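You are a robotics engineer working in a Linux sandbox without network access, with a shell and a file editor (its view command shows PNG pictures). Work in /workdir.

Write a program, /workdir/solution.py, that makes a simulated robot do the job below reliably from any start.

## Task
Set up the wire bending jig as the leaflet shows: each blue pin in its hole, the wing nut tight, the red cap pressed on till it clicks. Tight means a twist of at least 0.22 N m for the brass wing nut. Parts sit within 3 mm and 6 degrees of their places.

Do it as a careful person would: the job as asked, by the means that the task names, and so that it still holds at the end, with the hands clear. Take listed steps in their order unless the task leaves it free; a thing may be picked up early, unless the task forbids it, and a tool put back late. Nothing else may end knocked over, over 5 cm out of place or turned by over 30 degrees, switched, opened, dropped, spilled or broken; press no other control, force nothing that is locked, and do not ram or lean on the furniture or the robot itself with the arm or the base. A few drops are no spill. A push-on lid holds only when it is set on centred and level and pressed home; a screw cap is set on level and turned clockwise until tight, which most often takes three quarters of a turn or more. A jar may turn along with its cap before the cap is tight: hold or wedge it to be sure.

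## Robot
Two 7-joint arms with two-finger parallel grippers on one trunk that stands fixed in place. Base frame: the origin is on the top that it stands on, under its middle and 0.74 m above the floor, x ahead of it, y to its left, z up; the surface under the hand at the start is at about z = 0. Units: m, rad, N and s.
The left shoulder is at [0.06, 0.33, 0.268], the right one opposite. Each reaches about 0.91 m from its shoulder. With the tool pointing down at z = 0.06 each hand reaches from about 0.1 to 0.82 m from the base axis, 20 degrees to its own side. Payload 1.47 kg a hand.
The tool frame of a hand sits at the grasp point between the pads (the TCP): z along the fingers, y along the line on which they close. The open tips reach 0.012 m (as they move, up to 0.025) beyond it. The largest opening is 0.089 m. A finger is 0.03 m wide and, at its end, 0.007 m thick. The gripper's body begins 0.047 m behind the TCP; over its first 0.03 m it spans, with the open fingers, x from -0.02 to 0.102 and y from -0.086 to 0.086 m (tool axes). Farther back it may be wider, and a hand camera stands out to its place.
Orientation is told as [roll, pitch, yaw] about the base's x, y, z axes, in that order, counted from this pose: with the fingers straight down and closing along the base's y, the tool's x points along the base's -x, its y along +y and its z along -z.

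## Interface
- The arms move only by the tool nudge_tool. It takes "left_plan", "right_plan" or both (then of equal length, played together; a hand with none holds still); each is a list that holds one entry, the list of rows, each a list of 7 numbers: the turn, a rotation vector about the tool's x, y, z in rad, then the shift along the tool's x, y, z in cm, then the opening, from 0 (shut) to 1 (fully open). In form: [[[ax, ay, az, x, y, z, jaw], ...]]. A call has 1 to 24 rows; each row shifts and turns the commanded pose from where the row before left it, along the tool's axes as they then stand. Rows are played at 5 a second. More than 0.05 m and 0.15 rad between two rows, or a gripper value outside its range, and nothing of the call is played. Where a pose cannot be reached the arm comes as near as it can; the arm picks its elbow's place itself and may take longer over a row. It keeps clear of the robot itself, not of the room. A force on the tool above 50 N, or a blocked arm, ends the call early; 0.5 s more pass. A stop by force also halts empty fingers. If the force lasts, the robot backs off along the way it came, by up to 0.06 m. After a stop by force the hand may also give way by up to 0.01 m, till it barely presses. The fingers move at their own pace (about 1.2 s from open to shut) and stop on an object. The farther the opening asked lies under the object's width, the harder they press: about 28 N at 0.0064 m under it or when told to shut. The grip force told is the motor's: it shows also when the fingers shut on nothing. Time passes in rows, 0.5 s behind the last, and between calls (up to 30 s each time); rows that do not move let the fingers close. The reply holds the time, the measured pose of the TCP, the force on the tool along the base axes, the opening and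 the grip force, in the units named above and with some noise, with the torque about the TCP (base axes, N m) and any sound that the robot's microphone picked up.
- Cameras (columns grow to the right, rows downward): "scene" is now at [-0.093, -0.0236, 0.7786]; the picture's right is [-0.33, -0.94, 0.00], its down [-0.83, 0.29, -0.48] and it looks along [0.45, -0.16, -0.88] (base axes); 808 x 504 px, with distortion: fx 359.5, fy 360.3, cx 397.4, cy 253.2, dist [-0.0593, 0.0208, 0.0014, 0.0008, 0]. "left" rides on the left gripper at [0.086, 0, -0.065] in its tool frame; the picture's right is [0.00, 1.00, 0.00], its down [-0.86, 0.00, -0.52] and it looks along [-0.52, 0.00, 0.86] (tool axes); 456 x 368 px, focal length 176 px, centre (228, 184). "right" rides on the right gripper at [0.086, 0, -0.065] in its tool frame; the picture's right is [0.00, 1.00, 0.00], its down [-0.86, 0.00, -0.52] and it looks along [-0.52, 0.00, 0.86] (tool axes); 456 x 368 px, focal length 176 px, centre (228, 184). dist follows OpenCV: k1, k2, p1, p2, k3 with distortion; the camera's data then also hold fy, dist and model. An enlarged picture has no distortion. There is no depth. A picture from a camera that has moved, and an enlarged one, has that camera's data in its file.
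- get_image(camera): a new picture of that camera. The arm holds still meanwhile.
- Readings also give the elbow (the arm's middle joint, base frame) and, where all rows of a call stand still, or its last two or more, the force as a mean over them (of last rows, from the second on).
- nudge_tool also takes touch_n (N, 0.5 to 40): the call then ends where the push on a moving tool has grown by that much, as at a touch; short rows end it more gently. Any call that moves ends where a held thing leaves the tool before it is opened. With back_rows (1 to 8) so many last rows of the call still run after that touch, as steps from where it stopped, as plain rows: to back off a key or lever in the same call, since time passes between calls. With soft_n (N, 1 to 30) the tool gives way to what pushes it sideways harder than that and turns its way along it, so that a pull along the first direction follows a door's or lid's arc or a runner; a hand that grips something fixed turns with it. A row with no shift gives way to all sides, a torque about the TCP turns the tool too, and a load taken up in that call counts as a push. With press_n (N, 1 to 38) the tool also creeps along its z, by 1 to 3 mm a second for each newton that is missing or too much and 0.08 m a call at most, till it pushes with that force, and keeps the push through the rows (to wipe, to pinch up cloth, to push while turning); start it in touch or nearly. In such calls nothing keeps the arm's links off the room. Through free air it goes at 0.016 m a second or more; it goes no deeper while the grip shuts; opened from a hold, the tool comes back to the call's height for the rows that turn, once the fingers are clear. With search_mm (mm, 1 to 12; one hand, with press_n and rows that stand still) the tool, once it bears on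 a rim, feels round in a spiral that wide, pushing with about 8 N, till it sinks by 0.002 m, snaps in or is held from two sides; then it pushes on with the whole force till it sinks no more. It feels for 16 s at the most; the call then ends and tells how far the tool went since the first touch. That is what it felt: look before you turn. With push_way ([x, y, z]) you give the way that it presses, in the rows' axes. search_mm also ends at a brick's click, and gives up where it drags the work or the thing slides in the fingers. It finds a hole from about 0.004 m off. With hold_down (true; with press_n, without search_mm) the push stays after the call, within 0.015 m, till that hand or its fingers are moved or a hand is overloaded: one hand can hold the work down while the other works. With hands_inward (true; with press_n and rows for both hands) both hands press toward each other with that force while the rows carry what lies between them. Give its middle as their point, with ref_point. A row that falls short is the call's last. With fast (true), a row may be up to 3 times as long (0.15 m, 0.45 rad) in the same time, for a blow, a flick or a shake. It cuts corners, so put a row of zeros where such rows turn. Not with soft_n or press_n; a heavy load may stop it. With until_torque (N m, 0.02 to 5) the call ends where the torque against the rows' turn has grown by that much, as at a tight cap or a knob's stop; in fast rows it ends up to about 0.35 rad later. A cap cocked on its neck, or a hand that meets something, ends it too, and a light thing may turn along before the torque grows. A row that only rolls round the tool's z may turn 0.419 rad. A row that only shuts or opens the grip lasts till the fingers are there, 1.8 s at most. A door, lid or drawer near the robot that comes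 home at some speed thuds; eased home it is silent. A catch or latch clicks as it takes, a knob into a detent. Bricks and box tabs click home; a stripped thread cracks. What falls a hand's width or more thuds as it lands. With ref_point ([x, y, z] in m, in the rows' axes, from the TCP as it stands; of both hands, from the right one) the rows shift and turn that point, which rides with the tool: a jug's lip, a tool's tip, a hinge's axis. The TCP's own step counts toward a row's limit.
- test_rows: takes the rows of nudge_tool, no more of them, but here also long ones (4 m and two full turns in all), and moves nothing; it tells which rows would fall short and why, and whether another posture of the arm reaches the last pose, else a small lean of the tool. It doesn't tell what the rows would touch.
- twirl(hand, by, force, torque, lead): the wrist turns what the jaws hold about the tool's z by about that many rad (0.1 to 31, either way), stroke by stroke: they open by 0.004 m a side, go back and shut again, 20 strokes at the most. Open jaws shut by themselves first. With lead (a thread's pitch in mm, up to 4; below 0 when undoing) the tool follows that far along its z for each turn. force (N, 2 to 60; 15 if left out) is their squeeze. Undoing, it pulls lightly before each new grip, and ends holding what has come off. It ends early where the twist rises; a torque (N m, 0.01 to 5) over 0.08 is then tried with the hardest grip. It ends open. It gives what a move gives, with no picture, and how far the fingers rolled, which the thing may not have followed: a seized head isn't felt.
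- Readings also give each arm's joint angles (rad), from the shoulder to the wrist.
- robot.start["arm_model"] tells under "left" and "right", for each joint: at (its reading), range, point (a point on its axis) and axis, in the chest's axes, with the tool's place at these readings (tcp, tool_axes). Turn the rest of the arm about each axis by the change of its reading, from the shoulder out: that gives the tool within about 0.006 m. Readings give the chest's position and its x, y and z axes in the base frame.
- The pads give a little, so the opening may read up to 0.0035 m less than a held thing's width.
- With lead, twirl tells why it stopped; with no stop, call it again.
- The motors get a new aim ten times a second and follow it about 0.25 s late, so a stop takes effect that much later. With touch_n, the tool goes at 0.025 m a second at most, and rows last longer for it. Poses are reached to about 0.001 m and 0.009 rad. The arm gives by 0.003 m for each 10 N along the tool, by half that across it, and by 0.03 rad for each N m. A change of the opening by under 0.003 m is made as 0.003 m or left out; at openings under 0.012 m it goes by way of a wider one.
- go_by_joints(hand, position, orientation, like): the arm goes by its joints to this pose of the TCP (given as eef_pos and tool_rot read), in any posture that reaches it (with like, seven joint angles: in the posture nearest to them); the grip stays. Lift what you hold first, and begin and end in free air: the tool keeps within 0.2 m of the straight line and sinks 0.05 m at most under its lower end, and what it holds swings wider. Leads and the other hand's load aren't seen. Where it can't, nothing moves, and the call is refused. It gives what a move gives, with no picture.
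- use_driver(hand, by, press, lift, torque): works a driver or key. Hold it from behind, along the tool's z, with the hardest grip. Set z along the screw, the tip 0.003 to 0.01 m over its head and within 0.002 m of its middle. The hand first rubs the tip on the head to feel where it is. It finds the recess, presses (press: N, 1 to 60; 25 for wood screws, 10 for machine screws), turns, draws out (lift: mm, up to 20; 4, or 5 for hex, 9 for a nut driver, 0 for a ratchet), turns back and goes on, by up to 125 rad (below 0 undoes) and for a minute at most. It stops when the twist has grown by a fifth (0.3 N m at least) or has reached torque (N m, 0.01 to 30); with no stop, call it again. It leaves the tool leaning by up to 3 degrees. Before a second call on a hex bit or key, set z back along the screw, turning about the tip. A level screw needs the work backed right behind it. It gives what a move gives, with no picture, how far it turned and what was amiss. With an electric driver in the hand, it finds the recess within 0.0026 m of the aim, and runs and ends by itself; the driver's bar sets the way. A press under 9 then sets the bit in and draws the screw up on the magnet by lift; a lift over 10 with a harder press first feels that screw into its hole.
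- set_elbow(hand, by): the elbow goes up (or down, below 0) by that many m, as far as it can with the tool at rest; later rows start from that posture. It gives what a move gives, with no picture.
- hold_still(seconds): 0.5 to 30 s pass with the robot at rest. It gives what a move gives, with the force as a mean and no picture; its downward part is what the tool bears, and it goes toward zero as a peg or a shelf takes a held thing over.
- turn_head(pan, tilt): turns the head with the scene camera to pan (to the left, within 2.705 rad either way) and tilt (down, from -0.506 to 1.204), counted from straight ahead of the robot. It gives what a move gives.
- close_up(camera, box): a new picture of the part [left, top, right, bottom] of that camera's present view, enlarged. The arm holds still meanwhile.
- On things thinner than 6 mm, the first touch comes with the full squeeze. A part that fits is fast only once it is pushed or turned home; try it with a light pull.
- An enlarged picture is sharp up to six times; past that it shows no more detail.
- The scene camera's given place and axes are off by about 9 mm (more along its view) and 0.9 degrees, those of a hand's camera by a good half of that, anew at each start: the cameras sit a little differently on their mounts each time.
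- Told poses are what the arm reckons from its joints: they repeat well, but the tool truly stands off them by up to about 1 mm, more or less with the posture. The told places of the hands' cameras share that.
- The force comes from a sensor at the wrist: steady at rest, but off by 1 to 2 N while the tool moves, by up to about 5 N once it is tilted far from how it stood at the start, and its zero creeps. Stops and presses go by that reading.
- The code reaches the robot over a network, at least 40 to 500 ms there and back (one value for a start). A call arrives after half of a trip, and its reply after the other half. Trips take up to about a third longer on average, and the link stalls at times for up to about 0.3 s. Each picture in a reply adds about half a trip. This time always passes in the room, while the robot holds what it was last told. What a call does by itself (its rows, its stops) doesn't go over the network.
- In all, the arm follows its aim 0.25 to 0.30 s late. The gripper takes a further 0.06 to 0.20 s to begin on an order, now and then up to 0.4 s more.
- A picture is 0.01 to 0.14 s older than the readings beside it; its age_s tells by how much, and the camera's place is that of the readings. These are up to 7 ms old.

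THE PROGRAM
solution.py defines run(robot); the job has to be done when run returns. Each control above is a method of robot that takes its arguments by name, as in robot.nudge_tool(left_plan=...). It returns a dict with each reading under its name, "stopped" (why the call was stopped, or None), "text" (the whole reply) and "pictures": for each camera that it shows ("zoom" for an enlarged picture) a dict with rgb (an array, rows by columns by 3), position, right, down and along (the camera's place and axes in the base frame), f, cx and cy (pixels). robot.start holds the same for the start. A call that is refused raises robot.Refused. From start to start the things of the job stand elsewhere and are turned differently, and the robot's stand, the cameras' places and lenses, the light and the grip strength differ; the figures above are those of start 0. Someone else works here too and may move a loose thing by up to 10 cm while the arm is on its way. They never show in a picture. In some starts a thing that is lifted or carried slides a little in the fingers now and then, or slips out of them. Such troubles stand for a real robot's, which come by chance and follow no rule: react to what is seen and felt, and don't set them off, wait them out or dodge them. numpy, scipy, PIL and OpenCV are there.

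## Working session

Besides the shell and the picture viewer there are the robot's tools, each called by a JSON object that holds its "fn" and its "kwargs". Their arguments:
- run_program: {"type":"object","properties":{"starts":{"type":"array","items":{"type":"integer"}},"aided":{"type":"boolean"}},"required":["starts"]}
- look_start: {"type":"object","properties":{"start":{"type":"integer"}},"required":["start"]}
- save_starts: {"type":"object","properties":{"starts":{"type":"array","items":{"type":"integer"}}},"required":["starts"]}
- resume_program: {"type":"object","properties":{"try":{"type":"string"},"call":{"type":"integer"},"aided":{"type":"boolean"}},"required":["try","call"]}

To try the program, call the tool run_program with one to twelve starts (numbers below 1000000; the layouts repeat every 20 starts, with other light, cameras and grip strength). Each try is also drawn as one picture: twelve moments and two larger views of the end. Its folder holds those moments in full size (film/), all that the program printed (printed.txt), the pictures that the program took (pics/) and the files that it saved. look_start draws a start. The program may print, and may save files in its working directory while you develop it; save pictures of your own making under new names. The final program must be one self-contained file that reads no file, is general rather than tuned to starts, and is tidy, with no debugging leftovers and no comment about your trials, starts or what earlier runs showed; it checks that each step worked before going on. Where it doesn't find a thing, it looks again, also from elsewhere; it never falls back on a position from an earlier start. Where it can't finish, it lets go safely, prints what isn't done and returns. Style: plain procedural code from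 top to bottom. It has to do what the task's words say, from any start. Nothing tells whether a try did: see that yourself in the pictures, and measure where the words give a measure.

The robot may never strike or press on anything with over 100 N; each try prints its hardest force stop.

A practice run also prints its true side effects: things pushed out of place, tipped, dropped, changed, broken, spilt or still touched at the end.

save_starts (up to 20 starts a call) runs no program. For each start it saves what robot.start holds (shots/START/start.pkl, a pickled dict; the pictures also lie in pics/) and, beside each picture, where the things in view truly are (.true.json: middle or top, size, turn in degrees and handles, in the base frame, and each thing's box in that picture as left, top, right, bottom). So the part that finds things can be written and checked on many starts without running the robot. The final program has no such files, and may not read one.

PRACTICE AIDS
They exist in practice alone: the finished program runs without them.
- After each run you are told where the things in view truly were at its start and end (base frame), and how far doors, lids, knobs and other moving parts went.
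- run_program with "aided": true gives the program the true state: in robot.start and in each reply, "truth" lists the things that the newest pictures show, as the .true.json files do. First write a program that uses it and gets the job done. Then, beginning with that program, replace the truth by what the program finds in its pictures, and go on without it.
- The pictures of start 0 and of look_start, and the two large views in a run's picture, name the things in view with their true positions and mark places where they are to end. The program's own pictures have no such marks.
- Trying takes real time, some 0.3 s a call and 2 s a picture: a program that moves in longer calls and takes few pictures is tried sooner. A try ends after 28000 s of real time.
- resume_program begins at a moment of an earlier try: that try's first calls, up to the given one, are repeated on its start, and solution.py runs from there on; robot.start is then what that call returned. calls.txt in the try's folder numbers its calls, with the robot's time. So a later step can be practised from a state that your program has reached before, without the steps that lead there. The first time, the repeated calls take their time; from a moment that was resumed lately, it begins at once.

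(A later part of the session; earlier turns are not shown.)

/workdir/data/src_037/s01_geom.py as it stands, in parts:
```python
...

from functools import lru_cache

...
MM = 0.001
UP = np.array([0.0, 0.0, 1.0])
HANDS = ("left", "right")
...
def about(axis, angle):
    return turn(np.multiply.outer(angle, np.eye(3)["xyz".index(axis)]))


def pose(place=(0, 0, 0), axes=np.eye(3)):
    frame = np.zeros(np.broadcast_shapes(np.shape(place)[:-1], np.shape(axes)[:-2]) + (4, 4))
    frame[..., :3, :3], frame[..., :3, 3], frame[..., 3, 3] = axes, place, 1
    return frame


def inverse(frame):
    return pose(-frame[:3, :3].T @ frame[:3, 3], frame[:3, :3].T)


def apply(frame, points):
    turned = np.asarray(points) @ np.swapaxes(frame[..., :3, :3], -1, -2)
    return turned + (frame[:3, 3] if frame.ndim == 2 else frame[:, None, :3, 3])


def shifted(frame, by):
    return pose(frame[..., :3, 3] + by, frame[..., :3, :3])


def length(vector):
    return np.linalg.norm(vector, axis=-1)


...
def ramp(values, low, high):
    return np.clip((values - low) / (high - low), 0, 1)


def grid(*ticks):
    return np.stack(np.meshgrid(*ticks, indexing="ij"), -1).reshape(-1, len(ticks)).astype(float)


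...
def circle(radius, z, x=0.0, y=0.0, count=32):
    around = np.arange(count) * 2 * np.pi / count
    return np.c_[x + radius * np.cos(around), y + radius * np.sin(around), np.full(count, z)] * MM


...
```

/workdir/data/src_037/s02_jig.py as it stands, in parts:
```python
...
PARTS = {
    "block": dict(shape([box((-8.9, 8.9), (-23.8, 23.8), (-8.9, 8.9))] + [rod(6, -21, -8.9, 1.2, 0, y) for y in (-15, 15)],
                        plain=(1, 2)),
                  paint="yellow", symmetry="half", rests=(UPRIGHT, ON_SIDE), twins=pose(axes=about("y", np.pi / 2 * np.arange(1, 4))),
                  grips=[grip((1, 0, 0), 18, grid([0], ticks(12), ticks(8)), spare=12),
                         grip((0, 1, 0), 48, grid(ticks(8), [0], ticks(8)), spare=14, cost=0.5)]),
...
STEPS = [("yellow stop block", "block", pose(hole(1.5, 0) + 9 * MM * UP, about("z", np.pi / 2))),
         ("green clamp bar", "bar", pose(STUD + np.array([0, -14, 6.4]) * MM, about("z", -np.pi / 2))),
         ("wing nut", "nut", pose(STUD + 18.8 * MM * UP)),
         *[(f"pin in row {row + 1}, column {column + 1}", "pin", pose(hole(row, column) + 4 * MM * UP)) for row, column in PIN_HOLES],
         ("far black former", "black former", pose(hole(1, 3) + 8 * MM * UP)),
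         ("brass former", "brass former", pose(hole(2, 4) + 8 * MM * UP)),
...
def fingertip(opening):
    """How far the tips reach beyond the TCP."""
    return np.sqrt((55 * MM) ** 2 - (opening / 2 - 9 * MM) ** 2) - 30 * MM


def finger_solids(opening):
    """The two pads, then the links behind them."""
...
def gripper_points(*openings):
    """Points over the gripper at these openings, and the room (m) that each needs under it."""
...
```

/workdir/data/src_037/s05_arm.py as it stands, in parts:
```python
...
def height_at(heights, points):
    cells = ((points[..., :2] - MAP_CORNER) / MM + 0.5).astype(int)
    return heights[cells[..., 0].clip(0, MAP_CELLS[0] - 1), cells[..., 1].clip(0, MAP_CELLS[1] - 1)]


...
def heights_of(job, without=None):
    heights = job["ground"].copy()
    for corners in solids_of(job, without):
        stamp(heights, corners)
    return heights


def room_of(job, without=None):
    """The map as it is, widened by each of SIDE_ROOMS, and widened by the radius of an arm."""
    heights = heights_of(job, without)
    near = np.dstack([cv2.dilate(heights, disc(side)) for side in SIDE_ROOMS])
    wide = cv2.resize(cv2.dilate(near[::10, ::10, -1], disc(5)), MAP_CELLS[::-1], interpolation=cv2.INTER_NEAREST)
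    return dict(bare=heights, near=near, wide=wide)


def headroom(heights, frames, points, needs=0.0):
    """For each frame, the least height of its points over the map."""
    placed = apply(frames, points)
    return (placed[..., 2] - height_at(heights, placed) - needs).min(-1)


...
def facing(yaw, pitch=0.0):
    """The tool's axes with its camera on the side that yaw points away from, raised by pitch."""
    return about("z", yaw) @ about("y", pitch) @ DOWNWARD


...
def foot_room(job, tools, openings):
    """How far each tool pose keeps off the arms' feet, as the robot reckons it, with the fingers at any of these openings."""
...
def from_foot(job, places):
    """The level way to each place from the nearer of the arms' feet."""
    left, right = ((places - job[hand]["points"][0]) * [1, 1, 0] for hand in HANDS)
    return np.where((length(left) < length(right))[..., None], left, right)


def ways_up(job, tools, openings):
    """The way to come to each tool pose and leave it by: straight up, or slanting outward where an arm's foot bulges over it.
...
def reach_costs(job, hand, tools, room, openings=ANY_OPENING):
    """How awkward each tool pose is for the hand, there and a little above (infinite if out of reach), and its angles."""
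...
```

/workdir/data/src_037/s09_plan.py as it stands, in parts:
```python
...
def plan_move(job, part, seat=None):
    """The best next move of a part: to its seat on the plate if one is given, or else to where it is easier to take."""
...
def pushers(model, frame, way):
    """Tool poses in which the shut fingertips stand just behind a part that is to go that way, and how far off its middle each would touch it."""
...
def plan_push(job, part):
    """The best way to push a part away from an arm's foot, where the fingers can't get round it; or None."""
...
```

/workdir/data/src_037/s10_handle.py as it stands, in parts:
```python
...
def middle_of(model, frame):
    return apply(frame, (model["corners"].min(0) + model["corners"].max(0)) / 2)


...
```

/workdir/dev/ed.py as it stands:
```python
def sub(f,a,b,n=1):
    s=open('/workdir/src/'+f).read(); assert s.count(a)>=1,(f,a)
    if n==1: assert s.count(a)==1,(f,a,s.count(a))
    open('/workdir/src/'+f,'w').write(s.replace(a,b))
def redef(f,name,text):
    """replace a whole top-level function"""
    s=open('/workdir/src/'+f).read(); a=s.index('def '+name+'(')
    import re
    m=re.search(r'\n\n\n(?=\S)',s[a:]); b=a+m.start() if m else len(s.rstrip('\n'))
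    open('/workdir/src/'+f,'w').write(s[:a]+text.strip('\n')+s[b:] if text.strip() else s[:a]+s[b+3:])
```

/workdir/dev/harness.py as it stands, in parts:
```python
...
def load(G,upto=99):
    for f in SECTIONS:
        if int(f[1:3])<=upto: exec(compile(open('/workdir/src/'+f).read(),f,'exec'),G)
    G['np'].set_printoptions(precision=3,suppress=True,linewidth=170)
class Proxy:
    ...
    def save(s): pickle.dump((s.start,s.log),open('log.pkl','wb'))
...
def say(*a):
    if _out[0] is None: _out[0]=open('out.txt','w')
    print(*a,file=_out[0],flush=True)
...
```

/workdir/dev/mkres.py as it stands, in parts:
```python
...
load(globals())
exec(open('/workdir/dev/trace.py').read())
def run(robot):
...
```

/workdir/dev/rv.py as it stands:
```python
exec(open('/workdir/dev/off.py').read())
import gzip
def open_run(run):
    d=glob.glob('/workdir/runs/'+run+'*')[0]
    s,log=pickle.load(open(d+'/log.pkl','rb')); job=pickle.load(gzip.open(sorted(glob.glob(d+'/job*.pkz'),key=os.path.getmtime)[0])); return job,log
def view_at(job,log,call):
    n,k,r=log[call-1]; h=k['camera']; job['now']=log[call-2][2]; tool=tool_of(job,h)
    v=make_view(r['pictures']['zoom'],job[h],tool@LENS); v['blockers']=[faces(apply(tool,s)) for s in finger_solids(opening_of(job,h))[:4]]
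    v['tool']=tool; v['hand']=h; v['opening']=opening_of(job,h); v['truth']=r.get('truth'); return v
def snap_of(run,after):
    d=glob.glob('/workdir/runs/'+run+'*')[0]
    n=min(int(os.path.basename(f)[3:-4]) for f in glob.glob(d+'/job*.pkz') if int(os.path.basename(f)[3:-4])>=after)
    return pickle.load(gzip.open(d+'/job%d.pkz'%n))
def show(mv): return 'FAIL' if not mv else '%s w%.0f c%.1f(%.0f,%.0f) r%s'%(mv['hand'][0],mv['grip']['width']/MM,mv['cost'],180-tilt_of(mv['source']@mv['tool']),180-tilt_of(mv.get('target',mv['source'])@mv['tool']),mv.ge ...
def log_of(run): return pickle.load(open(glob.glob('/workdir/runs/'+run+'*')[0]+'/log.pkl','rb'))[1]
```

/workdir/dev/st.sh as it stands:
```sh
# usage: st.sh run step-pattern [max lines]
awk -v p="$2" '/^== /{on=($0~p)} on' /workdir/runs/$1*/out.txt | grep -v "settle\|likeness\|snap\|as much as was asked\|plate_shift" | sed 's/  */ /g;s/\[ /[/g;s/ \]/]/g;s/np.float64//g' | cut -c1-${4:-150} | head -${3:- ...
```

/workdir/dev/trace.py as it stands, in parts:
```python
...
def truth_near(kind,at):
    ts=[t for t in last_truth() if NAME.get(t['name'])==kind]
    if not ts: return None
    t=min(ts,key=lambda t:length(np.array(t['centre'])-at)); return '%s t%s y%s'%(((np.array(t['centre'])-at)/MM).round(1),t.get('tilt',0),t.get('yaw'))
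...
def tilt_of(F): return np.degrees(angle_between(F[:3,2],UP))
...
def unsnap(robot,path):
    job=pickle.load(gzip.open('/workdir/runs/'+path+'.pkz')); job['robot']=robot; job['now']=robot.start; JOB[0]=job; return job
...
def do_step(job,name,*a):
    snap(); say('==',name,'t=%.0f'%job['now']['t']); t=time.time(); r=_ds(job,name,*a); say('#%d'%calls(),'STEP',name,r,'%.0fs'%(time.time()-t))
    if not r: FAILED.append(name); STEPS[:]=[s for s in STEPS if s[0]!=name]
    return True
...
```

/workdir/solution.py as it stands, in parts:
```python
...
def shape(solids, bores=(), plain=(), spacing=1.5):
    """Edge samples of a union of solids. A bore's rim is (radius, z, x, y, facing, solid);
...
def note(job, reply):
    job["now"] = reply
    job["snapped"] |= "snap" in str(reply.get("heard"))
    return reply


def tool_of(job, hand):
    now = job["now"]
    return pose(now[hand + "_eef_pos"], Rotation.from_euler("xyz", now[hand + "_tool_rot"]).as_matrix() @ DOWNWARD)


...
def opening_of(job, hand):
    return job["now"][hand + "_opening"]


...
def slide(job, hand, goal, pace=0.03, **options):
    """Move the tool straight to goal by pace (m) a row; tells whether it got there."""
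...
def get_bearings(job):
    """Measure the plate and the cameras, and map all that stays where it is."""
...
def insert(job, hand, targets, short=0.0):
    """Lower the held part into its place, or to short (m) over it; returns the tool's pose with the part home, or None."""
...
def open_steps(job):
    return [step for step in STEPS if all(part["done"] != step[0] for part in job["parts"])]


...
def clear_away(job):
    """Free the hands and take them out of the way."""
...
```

View /workdir/runs/039_start194/film.png

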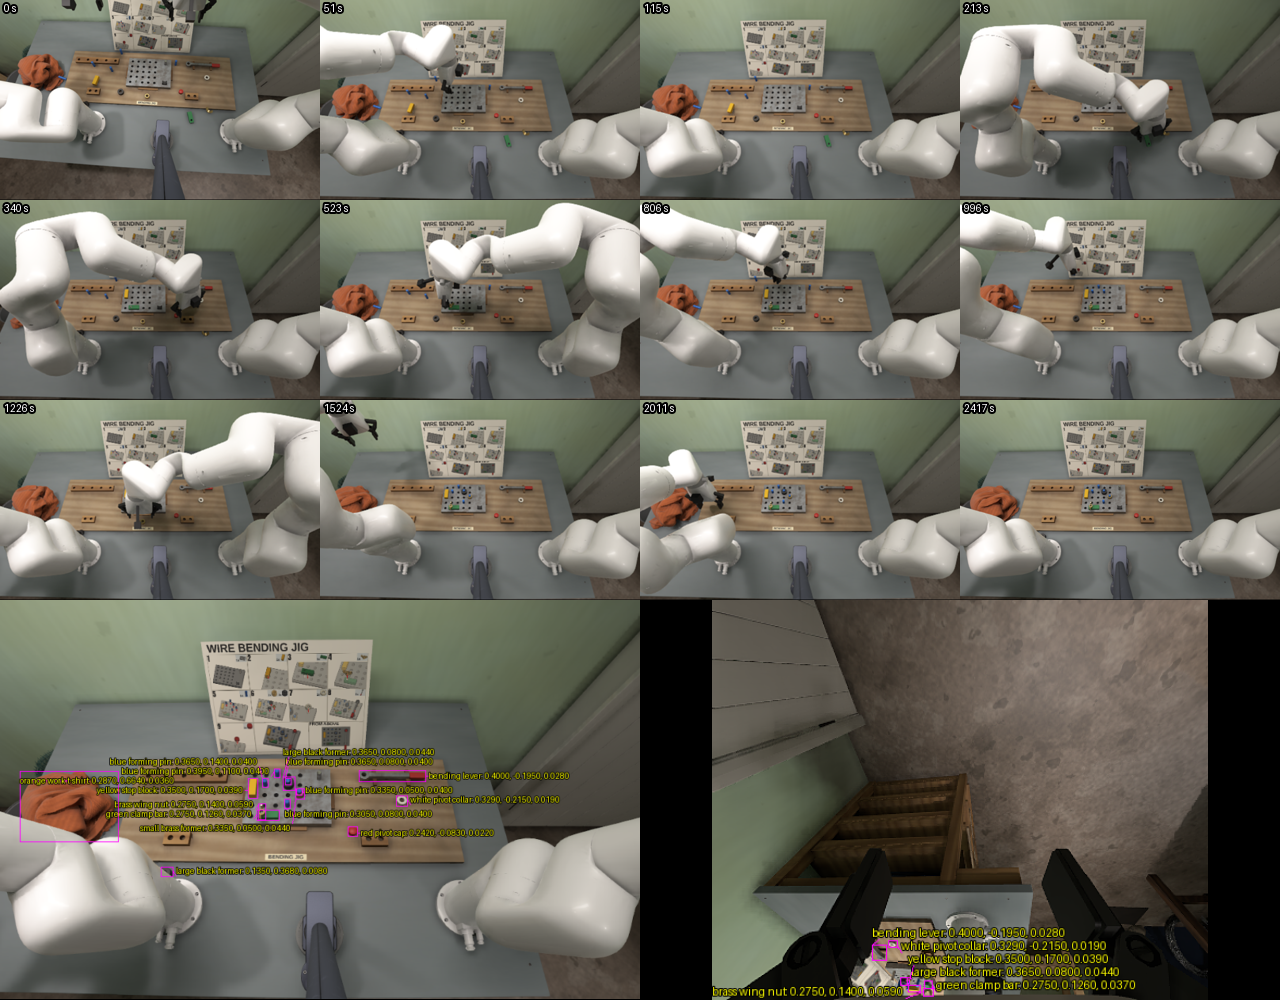

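```bash
cd /workdir && cat dev/m.py | head -20; ls runs/039_start194/pics | grep png | awk -F_ '$1>600 && $1<770' | tr '\n' ' '; ls runs/036_start154/*.pkz | xargs -n1 basename | tr '\n' ' '; cat dev/off.py; ls dev
```

```text
import sys,cv2,numpy as np
ims=[cv2.imread(f) for f in sys.argv[2:]]; W=int(sys.argv[1]); rows=[[]]
for im,f in zip(ims,sys.argv[2:]):
    cv2.putText(im,f.split('/')[-1][:-4],(4,14),0,0.5,(0,255,255),1)
    if sum(i.shape[1] for i in rows[-1])+im.shape[1]>W: rows.append([])
    rows[-1].append(im)
out=[]
for r in rows:
    if not r: continue
    h=max(i.shape[0] for i in r); row=np.hstack([np.pad(i,((0,h-i.shape[0]),(0,0),(0,0))) for i in r]); out.append(np.pad(row,((0,0),(0,max(W-row.shape[1],0)),(0,0)))[:,:W])
cv2.imwrite('/workdir/pics/m.png',np.vstack(out))
603_zoom.png 606_zoom.png 613_zoom.png 620_zoom.png 623_zoom.png 625_zoom.png 632_zoom.png 636_zoom.png 639_zoom.png 648_zoom.png 651_zoom.png 654_zoom.png 657_zoom.png 661_zoom.png 669_zoom.png 670_zoom.png 671_zoom.png 672_zoom.png 673_zoom.png 674_zoom.png 679_zoom.png 682_zoom.png 693_zoom.png 696_zoom.png 699_zoom.png 702_zoom.png 705_zoom.png 708_zoom.png 710_zoom.png 711_zoom.png 712_zoom.png 713_zoom.png 714_zoom.png 715_zoom.png 718_zoom.png 721_zoom.png 726_zoom.png 734_zoom.png 735_zoom.png 736_zoom.png 737_zoom.png 738_zoom.png 739_zoom.png 743_zoom.png 746_zoom.png 749_zoom.png 752_zoom.png 756_zoom.png 759_zoom.png 762_zoom.png 765_zoom.png 768_zoom.png job120.pkz job148.pkz job328.pkz job358.pkz job390.pkz job422.pkz job476.pkz job532.pkz job569.pkz job57.pkz job600.pkz job647.pkz job679.pkz job852.pkz import sys,glob; sys.path.insert(0,'/workdir/dev')
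from harness import *
load(globals())
draw=drawer(globals())
KINDS=['block','bar','nut']+['pin']*5+['black former']*2+['brass former','collar','lever','cap']
def offline(s):
    global scene_view
    job,views,truth,_=pickle.load(open(f'/workdir/data/s{s}.pkl','rb'))
    job['ground']=np.where(np.abs(job['ground']-0.058)<0.0005,map_of(job,FIXTURES,[]),job['ground'])
    return job,[dict(v,heights=job['ground']) for v in views[:6]],[t for t in truth if t['name'] in NAME]
def centre_of(p):
    c=apply(p['frame'],PARTS[p['kind']]['corners']); return (c.min(0)+c.max(0))/2
def tilt_of(F): return np.degrees(angle_between(F[:3,2],UP))
__pycache__
base.py
big.py
both.sh
build.py
cal.pkl
cl.py
dig.py
ed.py
fits.pkl
harness.py
hs.py
lib.py
m.py
mkres.py
mont.py
off.py
plot.py
recal.py
rv.py
sol_dev.py
sol_keep.py
sol_keep2.py
sol_survey.py
srch.py
srch2.py
st.sh
t1.py
t10.py
t11.py
t12.py
t13.py
t14.py
t15.py
t16.py
t17.py
t18.py
t19.py
t2.py
t20.py
t21.py
t22.py
t23.py
t24.py
t25.py
t26.py
t27.py
t28.py
t29.py
t3.py
t30.py
t31.py
t32.py
t33.py
t34.py
t35.py
t36.py
t37.py
t38.py
t39.py
t4.py
t40.py
t41.py
t5.py
t50.py
t51.py
t52.py
t53.py
t54.py
t55.py
t56.py
t57.py
t58.py
t59.py
t6.py
t60.py
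t61.py
t62.py
t63.py
t64.py
t7.py
t70.py
t71.py
t72.py
t73.py
t8.py
t9.py
t_cal.py
t_cal2.py
t_dims.py
t_fit.py
t_fix.py
trace.py
v_geom.py
v_parts.py
v_pic.py
v_search.py
```

```bash
cd /workdir && P=runs/039_start194/pics; python dev/m.py 1400 $P/632_zoom.png $P/636_zoom.png $P/639_zoom.png $P/648_zoom.png $P/651_zoom.png $P/654_zoom.png $P/657_zoom.png $P/661_zoom.png $P/679_zoom.png $P/682_zoom.png $P/693_zoom.png $P/696_zoom.png $P/718_zoom.png $P/721_zoom.png $P/726_zoom.png $P/743_zoom.png $P/746_zoom.png $P/964_zoom.png; python -c "
import cv2;i=cv2.imread('/workdir/pics/m.png');print(i.shape)"; grep -n "STEP\|snap" runs/036_start154/out.txt | tr '\n' ' '; grep -ln "plan_push" dev/*.py
```

```text
(2208, 1400, 3)
1:#57 snap 31:#120 STEP yellow stop block True 249s 32:#120 snap 48:#148 STEP green clamp bar True 64s 49:#148 snap 113:#328 STEP wing nut True 668s 114:#328 snap 129:#358 STEP pin in row 1, column 3 True 68s 130:#358 snap 146:#390 STEP pin in row 2, column 2 True 67s 147:#390 snap 162:#422 STEP pin in row 2, column 4 True 61s 163:#422 snap 189:#476 STEP pin in row 3, column 5 True 120s 190:#476 snap 217:#532 STEP pin in row 4, column 4 True 536s 218:#532 snap 233:#569 STEP far black former True 81s 234:#569 snap 249:#600 STEP brass former True 69s 250:#600 snap 275:#647 STEP near black former True 117s 276:#647 snap 291:#679 STEP white collar True 59s 292:#679 snap 379:#852 STEP lever True 335s 380:#852 snap 398:   press 30 z 62.6 F [-6.7, -7.0, 31.3] T [-0.2, 0.22, 0.06] open 0.0 j7 0.01 ['heard: snap'] 0.3413601349978451 403:#906 STEP red cap True 116s 419:VERDICT ok [] [] ['nut [-0.4 -0.  -0.3] y177.0 t0', 'lever [ 0.1 -0.  -0. ] y-90.0 t0', 'cap [-0.4 -0.   0. ] y35.0 t0'] snaps True t=1742 dev/t63.py
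dev/trace.py
```

View /workdir/pics/m.png

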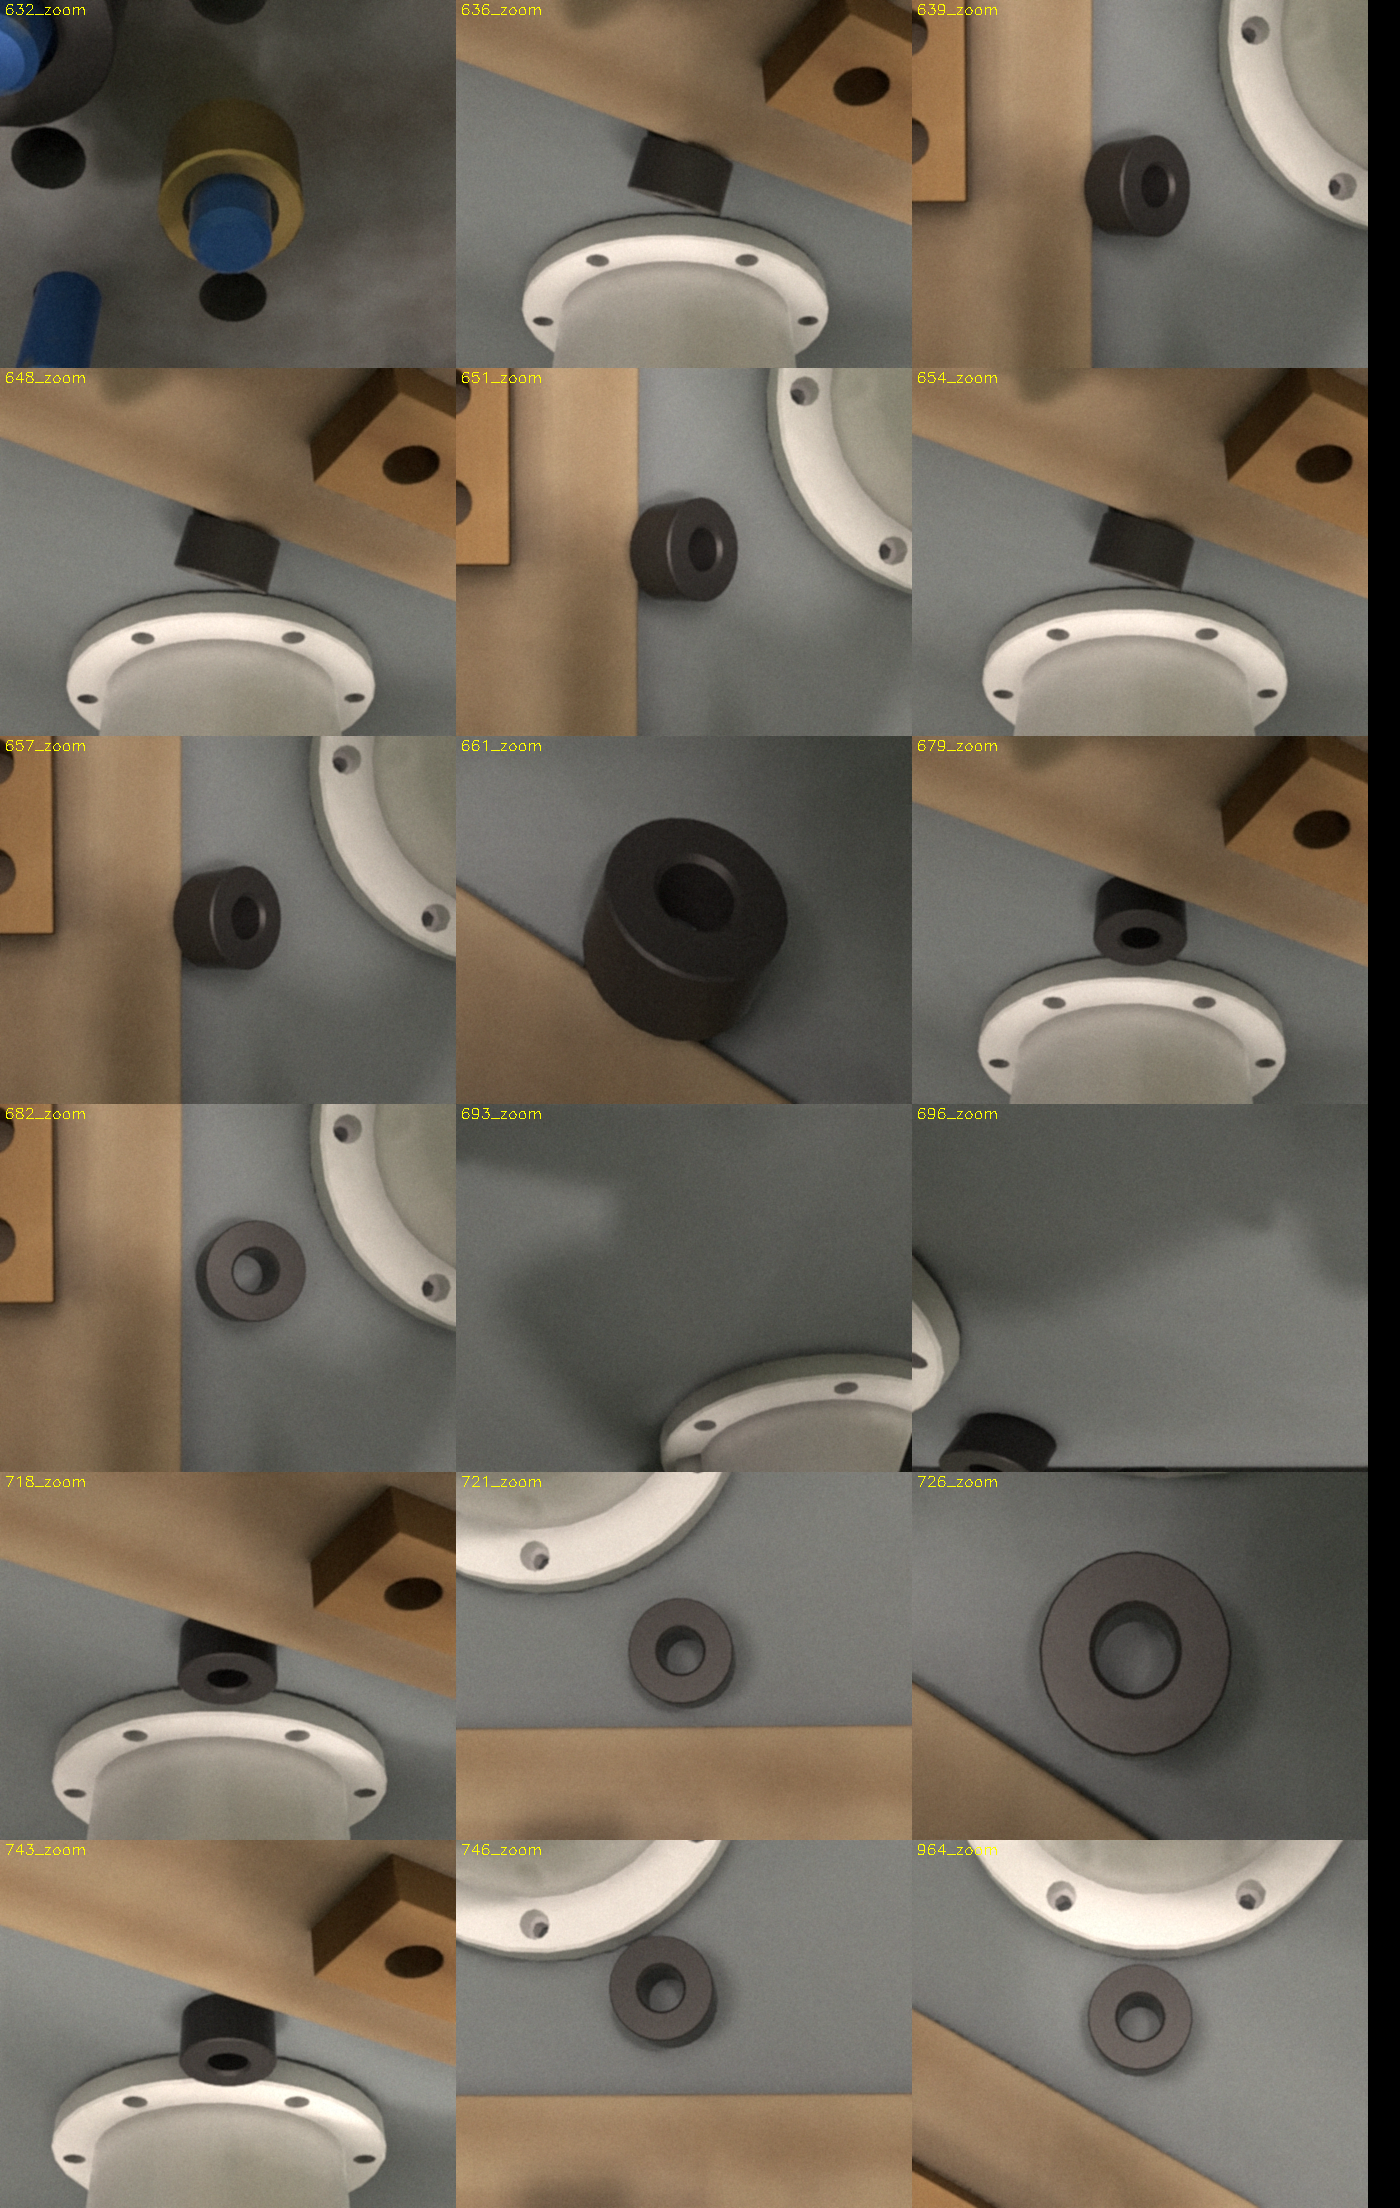

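```bash
cd /workdir && cat dev/t63.py; sed -n 80,140p dev/trace.py; cat > dev/t80.py <<'E'
exec(open('/workdir/dev/rv.py').read())
job=pickle.load(gzip.open('/workdir/runs/036_start154/job600.pkz')); job['refused']=[]
part=[p for p in job['parts'] if p['kind']=='black former' and not p['done']][0]
print(part['frame'][:3,3], tilt_of(part['frame']), job['left']['points'][0])
model=PARTS['black former']; seat=job['plate']@STEPS[10][2]
def inset_of(mv):
    g=mv['grip']
    if np.ndim(g['patch'])==0: return None
    local=apply(inverse(mv['tool']),g['patch']); return (np.minimum(15*MM-np.abs(local[:,0]),fingertip(g['width'])-local[:,2])/MM).round(1)
for F in (part['frame'],pose([0.146,0.378,0.008]),pose([0.141,0.373,0.008]),pose([0.135,0.368,0.008])):
  for rest in (np.inf,):
    part['frame']=F; part['rest']=rest; t=time.time()
    mv=plan_move(job,part,seat); print(F[:3,3],show(mv),'%.0fs'%(time.time()-t))
    if mv:
        T=mv['source']@mv['tool']; print('  inset',inset_of(mv),'tool',T[:3,3],'z',T[:3,2],'y',T[:3,1],'foot',foot_room(job,T[None],mv['grip']['openings'])/MM,'part in tool',inverse(mv['tool'])[:3,3]/MM)
    t=time.time(); ps=plan_push(job,part)
    print('  push',None if ps is None else (ps['hand'],round(ps['cost'],1),ps['step'],'tip',apply(ps['tool'],fingertip(0.0)*UP),'z',ps['tool'][:3,2],'y',ps['tool'][:3,1]),'%.0fs'%(time.time()-t))
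E
python dev/t80.py
```

```text
exec(open('/workdir/dev/rv.py').read())
for f in sorted(glob.glob('/workdir/data/case_*.pkz')):
    job,k,V=pickle.load(gzip.open(f)); p=job['parts'][k]; t=time.time()
    if length(from_foot(job,p['frame'][:3,3]))>0.135: continue
    b=plan_push(job,p)
    if not b: print(f[-22:],p['kind'],'FAIL'); continue
    T=b['tool']; w,r=ways_up(job,T[None],[0.0]); tip=apply(T,[0,0,fingertip(0.0)])
    print(f[-22:],p['kind'],p['frame'][:3,3],b['hand'],'cost %.1f'%b['cost'],'step',b['step'],'z',T[:3,2].round(2),'x',T[:3,0].round(1),'tip-mid',((tip-middle_of(PARTS[p['kind']],p['frame']))/MM).round(),'miss %.1f'%(lambda t,m:m[(apart(t,T)+np.abs(t-T).sum((1,2))).argmin()]/MM)(*pushers(PARTS[p['kind']],p['frame'],unit(b['step']))),'room %.1f slant %.2f'%(r[0]/MM,length(w[0,:2])),'%.0fs'%(time.time()-t))
FAILED=[]; ALL_STEPS=list(STEPS)
_ag=agreement
def agreement(model,frame,views):
    r=_ag(model,frame,views)
    if sys._getframe(1).f_code.co_name=='review': REV.append('%s %.0f/%.0f'%(kind_of(model)[:5],*r))
    return r
REV=[]
_rv=review
def review(job):
    keep=job['parts']; job['parts']=[p for p in keep if p['done']]; _rv(job); job['parts']=keep; say('review',REV); REV.clear()
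_nj=new_job
def new_job(robot):
    JOB[0]=_nj(robot); return JOB[0]
def verdict(job):
    job['robot'].get_image(camera='scene'); truth=last_truth(); bad=[]; out=[]
    for name,kind,place in ALL_STEPS:
        c=centre(kind,job['plate']@place); ts=[t for t in truth if NAME.get(t['name'])==kind]
        if not ts: bad.append(name+' unseen'); continue
        t=min(ts,key=lambda t:length(np.array(t['centre'])-c)); d=(np.array(t['centre'])-c)/MM
        if length(d)>2.2 or min(t.get('tilt',0),180-t.get('tilt',0))>3: bad.append('%s %s t%s'%(name,d.round(1),t.get('tilt')))
        if kind in('cap','nut','lever'): out.append('%s %s y%s t%s'%(kind,d.round(1),t['yaw'],t.get('tilt')))
    say('VERDICT','bad' if bad or FAILED else 'ok',FAILED,bad,out,'snaps',job['snapped'],'t=%.0f'%job['now']['t'])

wrap('follow_plate',lambda r,job:None)
_fp=follow_plate
def follow_plate(job):
    old=job['plate']; _fp(job)
    if job['plate'] is not old: say('#%d'%calls(),'FOLLOW',((job['plate']-old)[:3,3]/MM).round(1),'%.2f'%np.degrees(turn_of(job['plate'][:3,:3]@old[:3,:3].T)[2]))
wrap('push_clear',lambda r,job,p:'%s to %s truth %s'%(r,p['frame'][:3,3].round(3),truth_near(p['kind'],p['frame'][:3,3])) if r else None)
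wrap('plan_push',lambda r,job,p:r and '%s cost %.1f step %s'%(r['hand'],r['cost'],r['step']))
[0.152 0.378 0.015] 33.440999691791404 [0.06  0.33  0.268]
[0.152 0.378 0.015] l w32 c14.8(60,60) r2 5s
  inset None tool [0.167 0.384 0.042] z [-0.814 -0.296 -0.5  ] y [-0.342  0.94  -0.   ] foot [13.123] part in tool [-15.927  -0.775  27.45 ]
  push ('left', np.float64(6.6), array([-0.  ,  0.09,  0.  ]), 'tip', array([0.15 , 0.342, 0.016]), 'z', array([-0.707, -0.   , -0.707]), 'y', array([-0.707, -0.   ,  0.707])) 2s
[0.146 0.378 0.008] l w28 c19.1(60,60) r2 9s
  inset None tool [0.164 0.385 0.039] z [-0.814 -0.296 -0.5  ] y [-0.342  0.94   0.   ] foot [10.001] part in tool [-17.499  -0.128  31.85 ]
  push ('left', np.float64(13.0), array([-0.  ,  0.09,  0.  ]), 'tip', array([0.154, 0.342, 0.013]), 'z', array([-0.588, -0.   , -0.809]), 'y', array([ 0.809,  0.   , -0.588])) 1s
[0.141 0.373 0.008] FAIL 11s
  push None 1s
[0.135 0.368 0.008] FAIL 9s
  push None 1s
```

```bash
cd /workdir && cat dev/ed.py; grep -n "def pushers\|def plan_push\|def push_clear\|def attempt" src/*.py; sed -n '/^def push_clear/,/^def check_hold/p' src/s10*.py; sh dev/st.sh 036_start154 "near black" 30 170; ls data/case_* | wc -l; python dev/t63.py
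```

```text
def sub(f,a,b,n=1):
    s=open('/workdir/src/'+f).read(); assert s.count(a)>=1,(f,a)
    if n==1: assert s.count(a)==1,(f,a,s.count(a))
    open('/workdir/src/'+f,'w').write(s.replace(a,b))
def redef(f,name,text):
    """replace a whole top-level function"""
    s=open('/workdir/src/'+f).read(); a=s.index('def '+name+'(')
    import re
    m=re.search(r'\n\n\n(?=\S)',s[a:]); b=a+m.start() if m else len(s.rstrip('\n'))
    open('/workdir/src/'+f,'w').write(s[:a]+text.strip('\n')+s[b:] if text.strip() else s[:a]+s[b+3:])
src/s09_plan.py:252:def pushers(model, frame, way):
src/s09_plan.py:266:def plan_push(job, part):
src/s10_handle.py:58:def push_clear(job, part):
src/s12_run.py:43:def attempt(job, part, place):
def push_clear(job, part):
    """Push a part that lies by an arm's foot toward the open with the shut fingertips, and see where it has got to.
    Tells whether there was such a push to try."""
    origin = part["frame"]
    push = plan_push(job, part) if length(from_foot(job, origin[:3, 3])) < 0.135 else None
    if push is None:
        return False
    hand, start = push["hand"], push["tool"]
    hover = shifted(start, 0.05 * ways_up(job, start[None], [0.0])[0][0])
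    part["fails"] += 1
    job["refused"].append((hand, start))
    set_jaw(job, hand, 0.0)
    if not travel(job, hand, hover, solve(job[hand], hover[None])[0][0], room_of(job)):
        return True
    slide(job, hand, start, 0.005, touch_n=6)
    if apart(tool_of(job, hand), start) < 4 * MM:
        slide(job, hand, shifted(start, push["step"]), 0.005, touch_n=6)
    way = unit(push["step"])
    gone = max((tool_of(job, hand) - start)[:3, 3] @ way - 5 * MM, 0.0)
    slide(job, hand, shifted(job[hand]["aim"], -3 * MM * way), touch_n=6)
    rise(job, hand, 0.06, 0.01)
    for share in (1, 0.5, 0):
        part["frame"] = shifted(origin, share * gone * way)
        if inspect(job, part):
            break
    if part["frame"] is not None and apart(part["frame"], origin) > 8 * MM:
        part["fails"], part["rest"], job["refused"] = 0, np.inf, []
    return True


def check_hold(job, hand):
== near black former t=1178
#606 inspect black former at [0.152 0.378 0.015] tilt 35 truth [-0.1 -0.4 0.1] t34 y-75.0 11s
#606 plan_move left w32 cost 15.1 lean 60,60 rest 2 5s
#606 plan_push left cost 6.7 step [-0. 0.08 0.] 
#619 inspect black former at [0.15 0.393 0.008] tilt 0 truth [-0.3 0. -0.] t0 y-78.0 10s
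#619 push_clear True to [0.15 0.393 0.008] truth [-0.3 0. -0.] t0 y-78.0 38s
#625 inspect black former at [0.15 0.393 0.008] tilt 0 truth [-0.1 0.2 -0.] t0 y-78.0 8s
#625 plan_move left w30 cost 13.5 lean 37,38 rest None 7s
#635 check_hold True hold [-7.9 0.1 26.2] tilt 39.8 truth [-0.5 0.1 -0.4] t40 y-78.0 
#635 pick True open 30.1 grip 21 hold [-7.9 0.1 26.2] 22s
#638 check_hold True hold [-7.9 0. 26.2] tilt 0.3 truth [-0.9 -0.4 0.2] t0 y45.0 
#642 insert over -0.3 20s
#647 fit True 26s
#647 STEP near black former True 117s
10
se_024_start48_102.pkz block [0.15  0.409 0.009] left cost 0.5 step [-0.078  0.078  0.   ] z [-0.42 -0.42 -0.81] x [ 0.7 -0.7 -0. ] tip-mid [ 29. -34.  -1.] miss 0.3 room 46.2 slant 0.00 4s
ase_030_start62_78.pkz block [0.119 0.232 0.021] left cost 1.3 step [-0.064 -0.064  0.   ] z [-0.42  0.42 -0.81] x [ 0.7  0.7 -0. ] tip-mid [22. 28. -3.] miss 0.1 room 26.0 slant 0.00 3s
ase_030_start66_95.pkz bar [ 0.166 -0.317  0.013] right cost 7.0 step [-0.   -0.12  0.  ] z [-0.71  0.   -0.71] x [-0.7  0.   0.7] tip-mid [-9. 50.  9.] miss 4.4 room 28.1 slant 0.00 3s
se_030_start74_538.pkz black former [0.151 0.378 0.015] left cost 7.2 step [-0.    0.09  0.  ] z [-0.71 -0.   -0.71] x [ 0. -1. -0.] tip-mid [ -1. -36.   1.] miss 3.1 room 8.1 slant 0.20 2s
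se_030_start74_714.pkz black former FAIL
se_030_start75_123.pkz bar [ 0.157 -0.344  0.013] right cost 3.1 step [ 0.   -0.11  0.  ] z [-0.71 -0.   -0.71] x [-0.  1. -0.] tip-mid [-5. 50.  0.] miss 0.4 room 16.2 slant 0.20 4s
se_030_start81_164.pkz nut [ 0.152 -0.366  0.01 ] right cost 10.1 step [ 0.  -0.1  0. ] z [-0.71 -0.   -0.71] x [-0.  1. -0.] tip-mid [ 3. 32.  6.] miss 9.6 room 11.3 slant 0.20 1s
se_030_start81_234.pkz nut FAIL
```

```bash
cd /workdir && python - <<'E'
exec(open('/workdir/dev/ed.py').read())
sub('s09_plan.py','def plan_push(job, part):','''def draggers(model, frame, outward, heights):
    """Tool poses in which the shut fingertips, leaning outward, stand just over a flat of a part, and how ill each would bear on it."""
    middle, nearby = middle_of(model, frame), grid(np.arange(-12, 13, 1.5), np.arange(-12, 13, 1.5), [0]) * MM
    levels = height_at(heights, (middle + nearby)[:, None] + circle(3, 0, count=8))
    flat = (np.ptp(levels, axis=1) < 2.5 * MM) & (levels.min(1) > middle[2] + 2 * MM)
    spots = (middle + nearby[flat]) * [1, 1, 0] + (levels[flat].max(1, keepdims=True) + 2 * MM) * UP
    tools = []
    for yaw, lean, spin in np.radians(grid([-30, 0, 30], np.arange(0, 61, 10), np.arange(0, 360, 90))):
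        axes = facing(np.arctan2(outward[1], outward[0]) + yaw, lean) @ about("z", spin)
        corners = np.vstack(finger_solids(0.0)[:2]) @ axes.T
        tools.append(pose(spots - corners[corners[:, 2] < corners[:, 2].min() + 0.5 * MM].mean(0), axes))
    return np.concatenate(tools), np.tile(4 * MM + 0.3 * length(nearby[flat]), len(tools))


def plan_push(job, part):''')
redef('s09_plan.py','plan_push','''
def plan_push(job, part):
    """The best way to push a part, or drag it by its top, away from an arm's foot, where the fingers can't get round it; or None."""
    model, frame, room, best = PARTS[part["kind"]], part["frame"], room_of(job, part), None
    heights, points = heights_of(job), gripper_points(0.0)[0]
    tips, floor = points[points[:, 2] > fingertip(0.0) - 0.025], min(headroom(room["bare"], frame, model["skin"]), 0) - 3 * MM
    for way, drag in product(about("z", np.arange(8) * np.pi / 4) @ job["plate"][:3, 0], (False, True)):
        steps = np.arange(0, 0.13, 0.01)[:, None] * way
        free = np.minimum.accumulate(headroom(room["bare"], shifted(frame, steps), model["skin"]) > floor)
        rooms = length(from_foot(job, frame[:3, 3] + steps[free])).clip(max=0.15)
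        if rooms.max() < rooms[0] + 0.015:
            continue
        steps = steps[:rooms.argmax() + 2 - drag]
        tools, misses = draggers(model, frame, from_foot(job, frame[:3, 3]), heights) if drag else pushers(model, frame, way)
        for step in steps:
            fine = (misses < 13 * MM) & (foot_room(job, shifted(tools, step), [0.0]) > 0.008)
            fine[fine] = headroom(room["bare"], shifted(tools[fine], step), tips) > MM
            tools, misses = tools[fine], misses[fine]
        tools, misses = tools[np.argsort(misses)[:500]], np.sort(misses)[:500]
        spare = np.min([headroom(heights, tools, points)] + [headroom(room["bare"], shifted(tools, step), points) for step in steps], axis=0)
        costs = np.where(spare > MM, 700 * misses + ramp(spare, 4 * MM, MM) + 60 * (0.15 - rooms.max()), np.inf)
        for hand in HANDS if len(tools) else ():
            totals = costs + sum(reach_costs(job, hand, shifted(tools, step), room, [0.0])[0] for step in steps[[0, -1]]) / 2
            if totals.min() < (best["cost"] if best else np.inf):
                best = dict(cost=totals.min(), hand=hand, tool=tools[totals.argmin()], step=steps[-1], drag=drag)
    return best
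''')
E
grep -n "lru_cache" src/s01*.py; sed -i 's/^from functools import lru_cache$/from functools import lru_cache\nfrom itertools import product/' src/s01*.py
cat > dev/t81.py <<'E'
exec(open('/workdir/dev/rv.py').read())
def tell(tag,job,part):
    t=time.time(); ps=plan_push(job,part)
    print(tag,part['kind'],part['frame'][:3,3],'t%.0f'%tilt_of(part['frame']),None if ps is None else '%s %s c%.1f step %s tip %s z %s y %s foot %.1f'%(ps['hand'],'DRAG' if ps['drag'] else 'push',ps['cost'],ps['step'],((apply(ps['tool'],fingertip(0.0)*UP)-middle_of(PARTS[part['kind']],part['frame']))/MM).round(),ps['tool'][:3,2].round(2),ps['tool'][:3,1].round(1),ways_up(job,ps['tool'][None],[0.0])[1][0]/MM),'%.0fs'%(time.time()-t))
job=pickle.load(gzip.open('/workdir/runs/036_start154/job600.pkz')); job['refused']=[]
part=[p for p in job['parts'] if p['kind']=='black former' and not p['done']][0]
for F in (part['frame'],pose([0.146,0.378,0.008]),pose([0.141,0.373,0.008]),pose([0.135,0.368,0.008]),pose([0.141,0.33,0.008])):
    part['frame']=F; tell('',job,part)
for f in sorted(glob.glob('/workdir/data/case_*.pkz')):
    job,k,V=pickle.load(gzip.open(f)); p=job['parts'][k]; job['refused']=[]
    if length(from_foot(job,p['frame'][:3,3]))<0.135: tell(f[-18:-4],job,p)
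E
python dev/t81.py
```

```text
3:from functools import lru_cache
 black former [0.152 0.378 0.015] t33 left push c6.6 step [-0.    0.09  0.  ] tip [ -2. -36.   1.] z [-0.71 -0.   -0.71] y [-0.7 -0.   0.7] foot 8.5 3s
 black former [0.146 0.378 0.008] t0 left DRAG c5.3 step [-0.    0.08  0.  ] tip [-4. -2. 15.] z [-0.67 -0.37 -0.64] y [-0.6 -0.3  0.8] foot 13.7 3s
 black former [0.141 0.373 0.008] t0 left DRAG c7.0 step [-0.    0.09  0.  ] tip [ 2.  1. 15.] z [-0.68 -0.36 -0.64] y [ 0.6  0.3 -0.8] foot 13.4 3s
 black former [0.135 0.368 0.008] t0 left DRAG c9.3 step [-0.   0.1  0. ] tip [ 6.  2. 15.] z [-0.68 -0.35 -0.64] y [ 0.6  0.3 -0.8] foot 10.3 1s
 black former [0.141 0.33  0.008] t0 None 1s
24_start48_102 block [0.15  0.409 0.009] t89 left push c0.5 step [-0.078  0.078  0.   ] tip [ 29. -34.  -1.] z [-0.42 -0.42 -0.81] y [-0.6 -0.6  0.6] foot 46.2 8s
030_start62_78 block [0.119 0.232 0.021] t0 left push c1.3 step [-0.064 -0.064  0.   ] tip [22. 28. -3.] z [-0.42  0.42 -0.81] y [ 0.6 -0.6 -0.6] foot 26.0 6s
030_start66_95 bar [ 0.166 -0.317  0.013] t15 right DRAG c5.2 step [-0.   -0.12  0.  ] tip [-5.  2. 19.] z [-0.59  0.25 -0.77] y [ 0.7 -0.3 -0.6] foot 13.0 7s
30_start74_538 black former [0.151 0.378 0.015] t34 left push c7.2 step [-0.    0.09  0.  ] tip [ -1. -36.   1.] z [-0.71 -0.   -0.71] y [-0.7 -0.   0.7] foot 8.1 2s
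30_start74_714 black former [0.137 0.37  0.008] t0 left DRAG c7.9 step [-0.    0.09  0.  ] tip [ 7.  1. 15.] z [-0.68 -0.35 -0.64] y [ 0.6  0.3 -0.8] foot 12.5 2s
30_start75_123 bar [ 0.157 -0.344  0.013] t15 right push c3.1 step [ 0.   -0.11  0.  ] tip [-5. 50.  0.] z [-0.71 -0.   -0.71] y [ 0.7  0.  -0.7] foot 16.2 9s
30_start81_164 nut [ 0.152 -0.366  0.01 ] t90 right DRAG c5.8 step [ 0.   -0.09  0.  ] tip [-3. -2. 16.] z [-0.81  0.32 -0.5 ] y [ 0.5 -0.2 -0.9] foot 14.3 2s
30_start81_234 nut [ 0.141 -0.358  0.008] t90 right DRAG c7.8 step [ 0.  -0.1  0. ] tip [ 8. -3. 14.] z [-0.72  0.25 -0.64] y [ 0.6 -0.2 -0.8] foot 12.9 1s
```

```bash
cd /workdir && python - <<'E'
exec(open('/workdir/dev/ed.py').read())
sub('s10_handle.py','''    """Push a part that lies by an arm's foot toward the open with the shut fingertips, and see where it has got to.
    Tells whether there was such a push to try."""''','''    """Push or drag a part that lies by an arm's foot toward the open with the shut fingertips, and see where it has got to.
    Tells whether there was such a move to try."""''')
sub('s10_handle.py','''        slide(job, hand, shifted(start, push["step"]), 0.005, touch_n=6)
''','''        if push["drag"]:
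            slide(job, hand, shifted(start, -7 * MM * UP), 0.002, touch_n=4)
            slide(job, hand, shifted(tool_of(job, hand), -1.5 * MM * UP))
        slide(job, hand, shifted(job[hand]["aim"], push["step"]), 0.005, touch_n=12 if push["drag"] else 6)
''')
s=open('/workdir/dev/trace.py').read()
s=s.replace("'%s cost %.1f step %s'%(r['hand'],r['cost'],r['step'])","'%s %s cost %.1f step %s'%(r['hand'],'DRAG' if r['drag'] else 'push',r['cost'],r['step'])")
s=s.replace("(r,p['frame'][:3,3].round(3),truth_near(p['kind'],p['frame'][:3,3])) if r else None","(r,p['frame'][:3,3].round(3),truth_near(p['kind'],p['frame'][:3,3])) if r and p['frame'] is not None else None")
open('/workdir/dev/trace.py','w').write(s)
E
cat > dev/sol_foreign.py <<'E'
import sys,traceback; sys.path.insert(0,'/workdir/dev')
from harness import *
load(globals())
exec(open('/workdir/dev/trace.py').read())
def run(robot):
    robot=Proxy(robot)
    try:
        job=unsnap(robot,'036_start154/job600')
        for name in HANDS+('scene',):
            picture=robot.get_image(camera=name)['pictures'][name]
            job[name].update(lens=dict(f=picture["f"], centre=np.array([picture["cx"], picture["cy"]]), size=np.array(picture["rgb"].shape[1::-1])),mount=np.eye(4),balance=np.zeros(2))
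        note(job,robot.hold_still(seconds=0.5))
        for h in HANDS: job[h].update(aim=tool_of(job,h),parked=True,jaw=opening_of(job,h),held=None)
        get_bearings(job); job['stale']=True; job['refused']=[]
        for p in job['parts']:
            if not p['done']: p['frame']=None
        for step in open_steps(job)[:1]: do_step(job,*step)
        clear_away(job)
    except Exception:
        say('CRASH',traceback.format_exc()[-900:])
    finally:
        robot.save()
E
cp dev/sol_foreign.py solution.py; sed -n 668,679p runs/039_start194/calls.txt
```

```text
668 1538.8 s nudge_tool
669 1541.0 s nudge_tool
670 1543.3 s nudge_tool
671 1549.0 s go_by_joints
672 1549.5 s close_up
673 1550.2 s close_up
674 1551.0 s close_up
675 1551.8 s close_up
676 1552.5 s close_up
677 1553.2 s close_up
678 1562.2 s go_by_joints
679 1564.6 s nudge_tool
```

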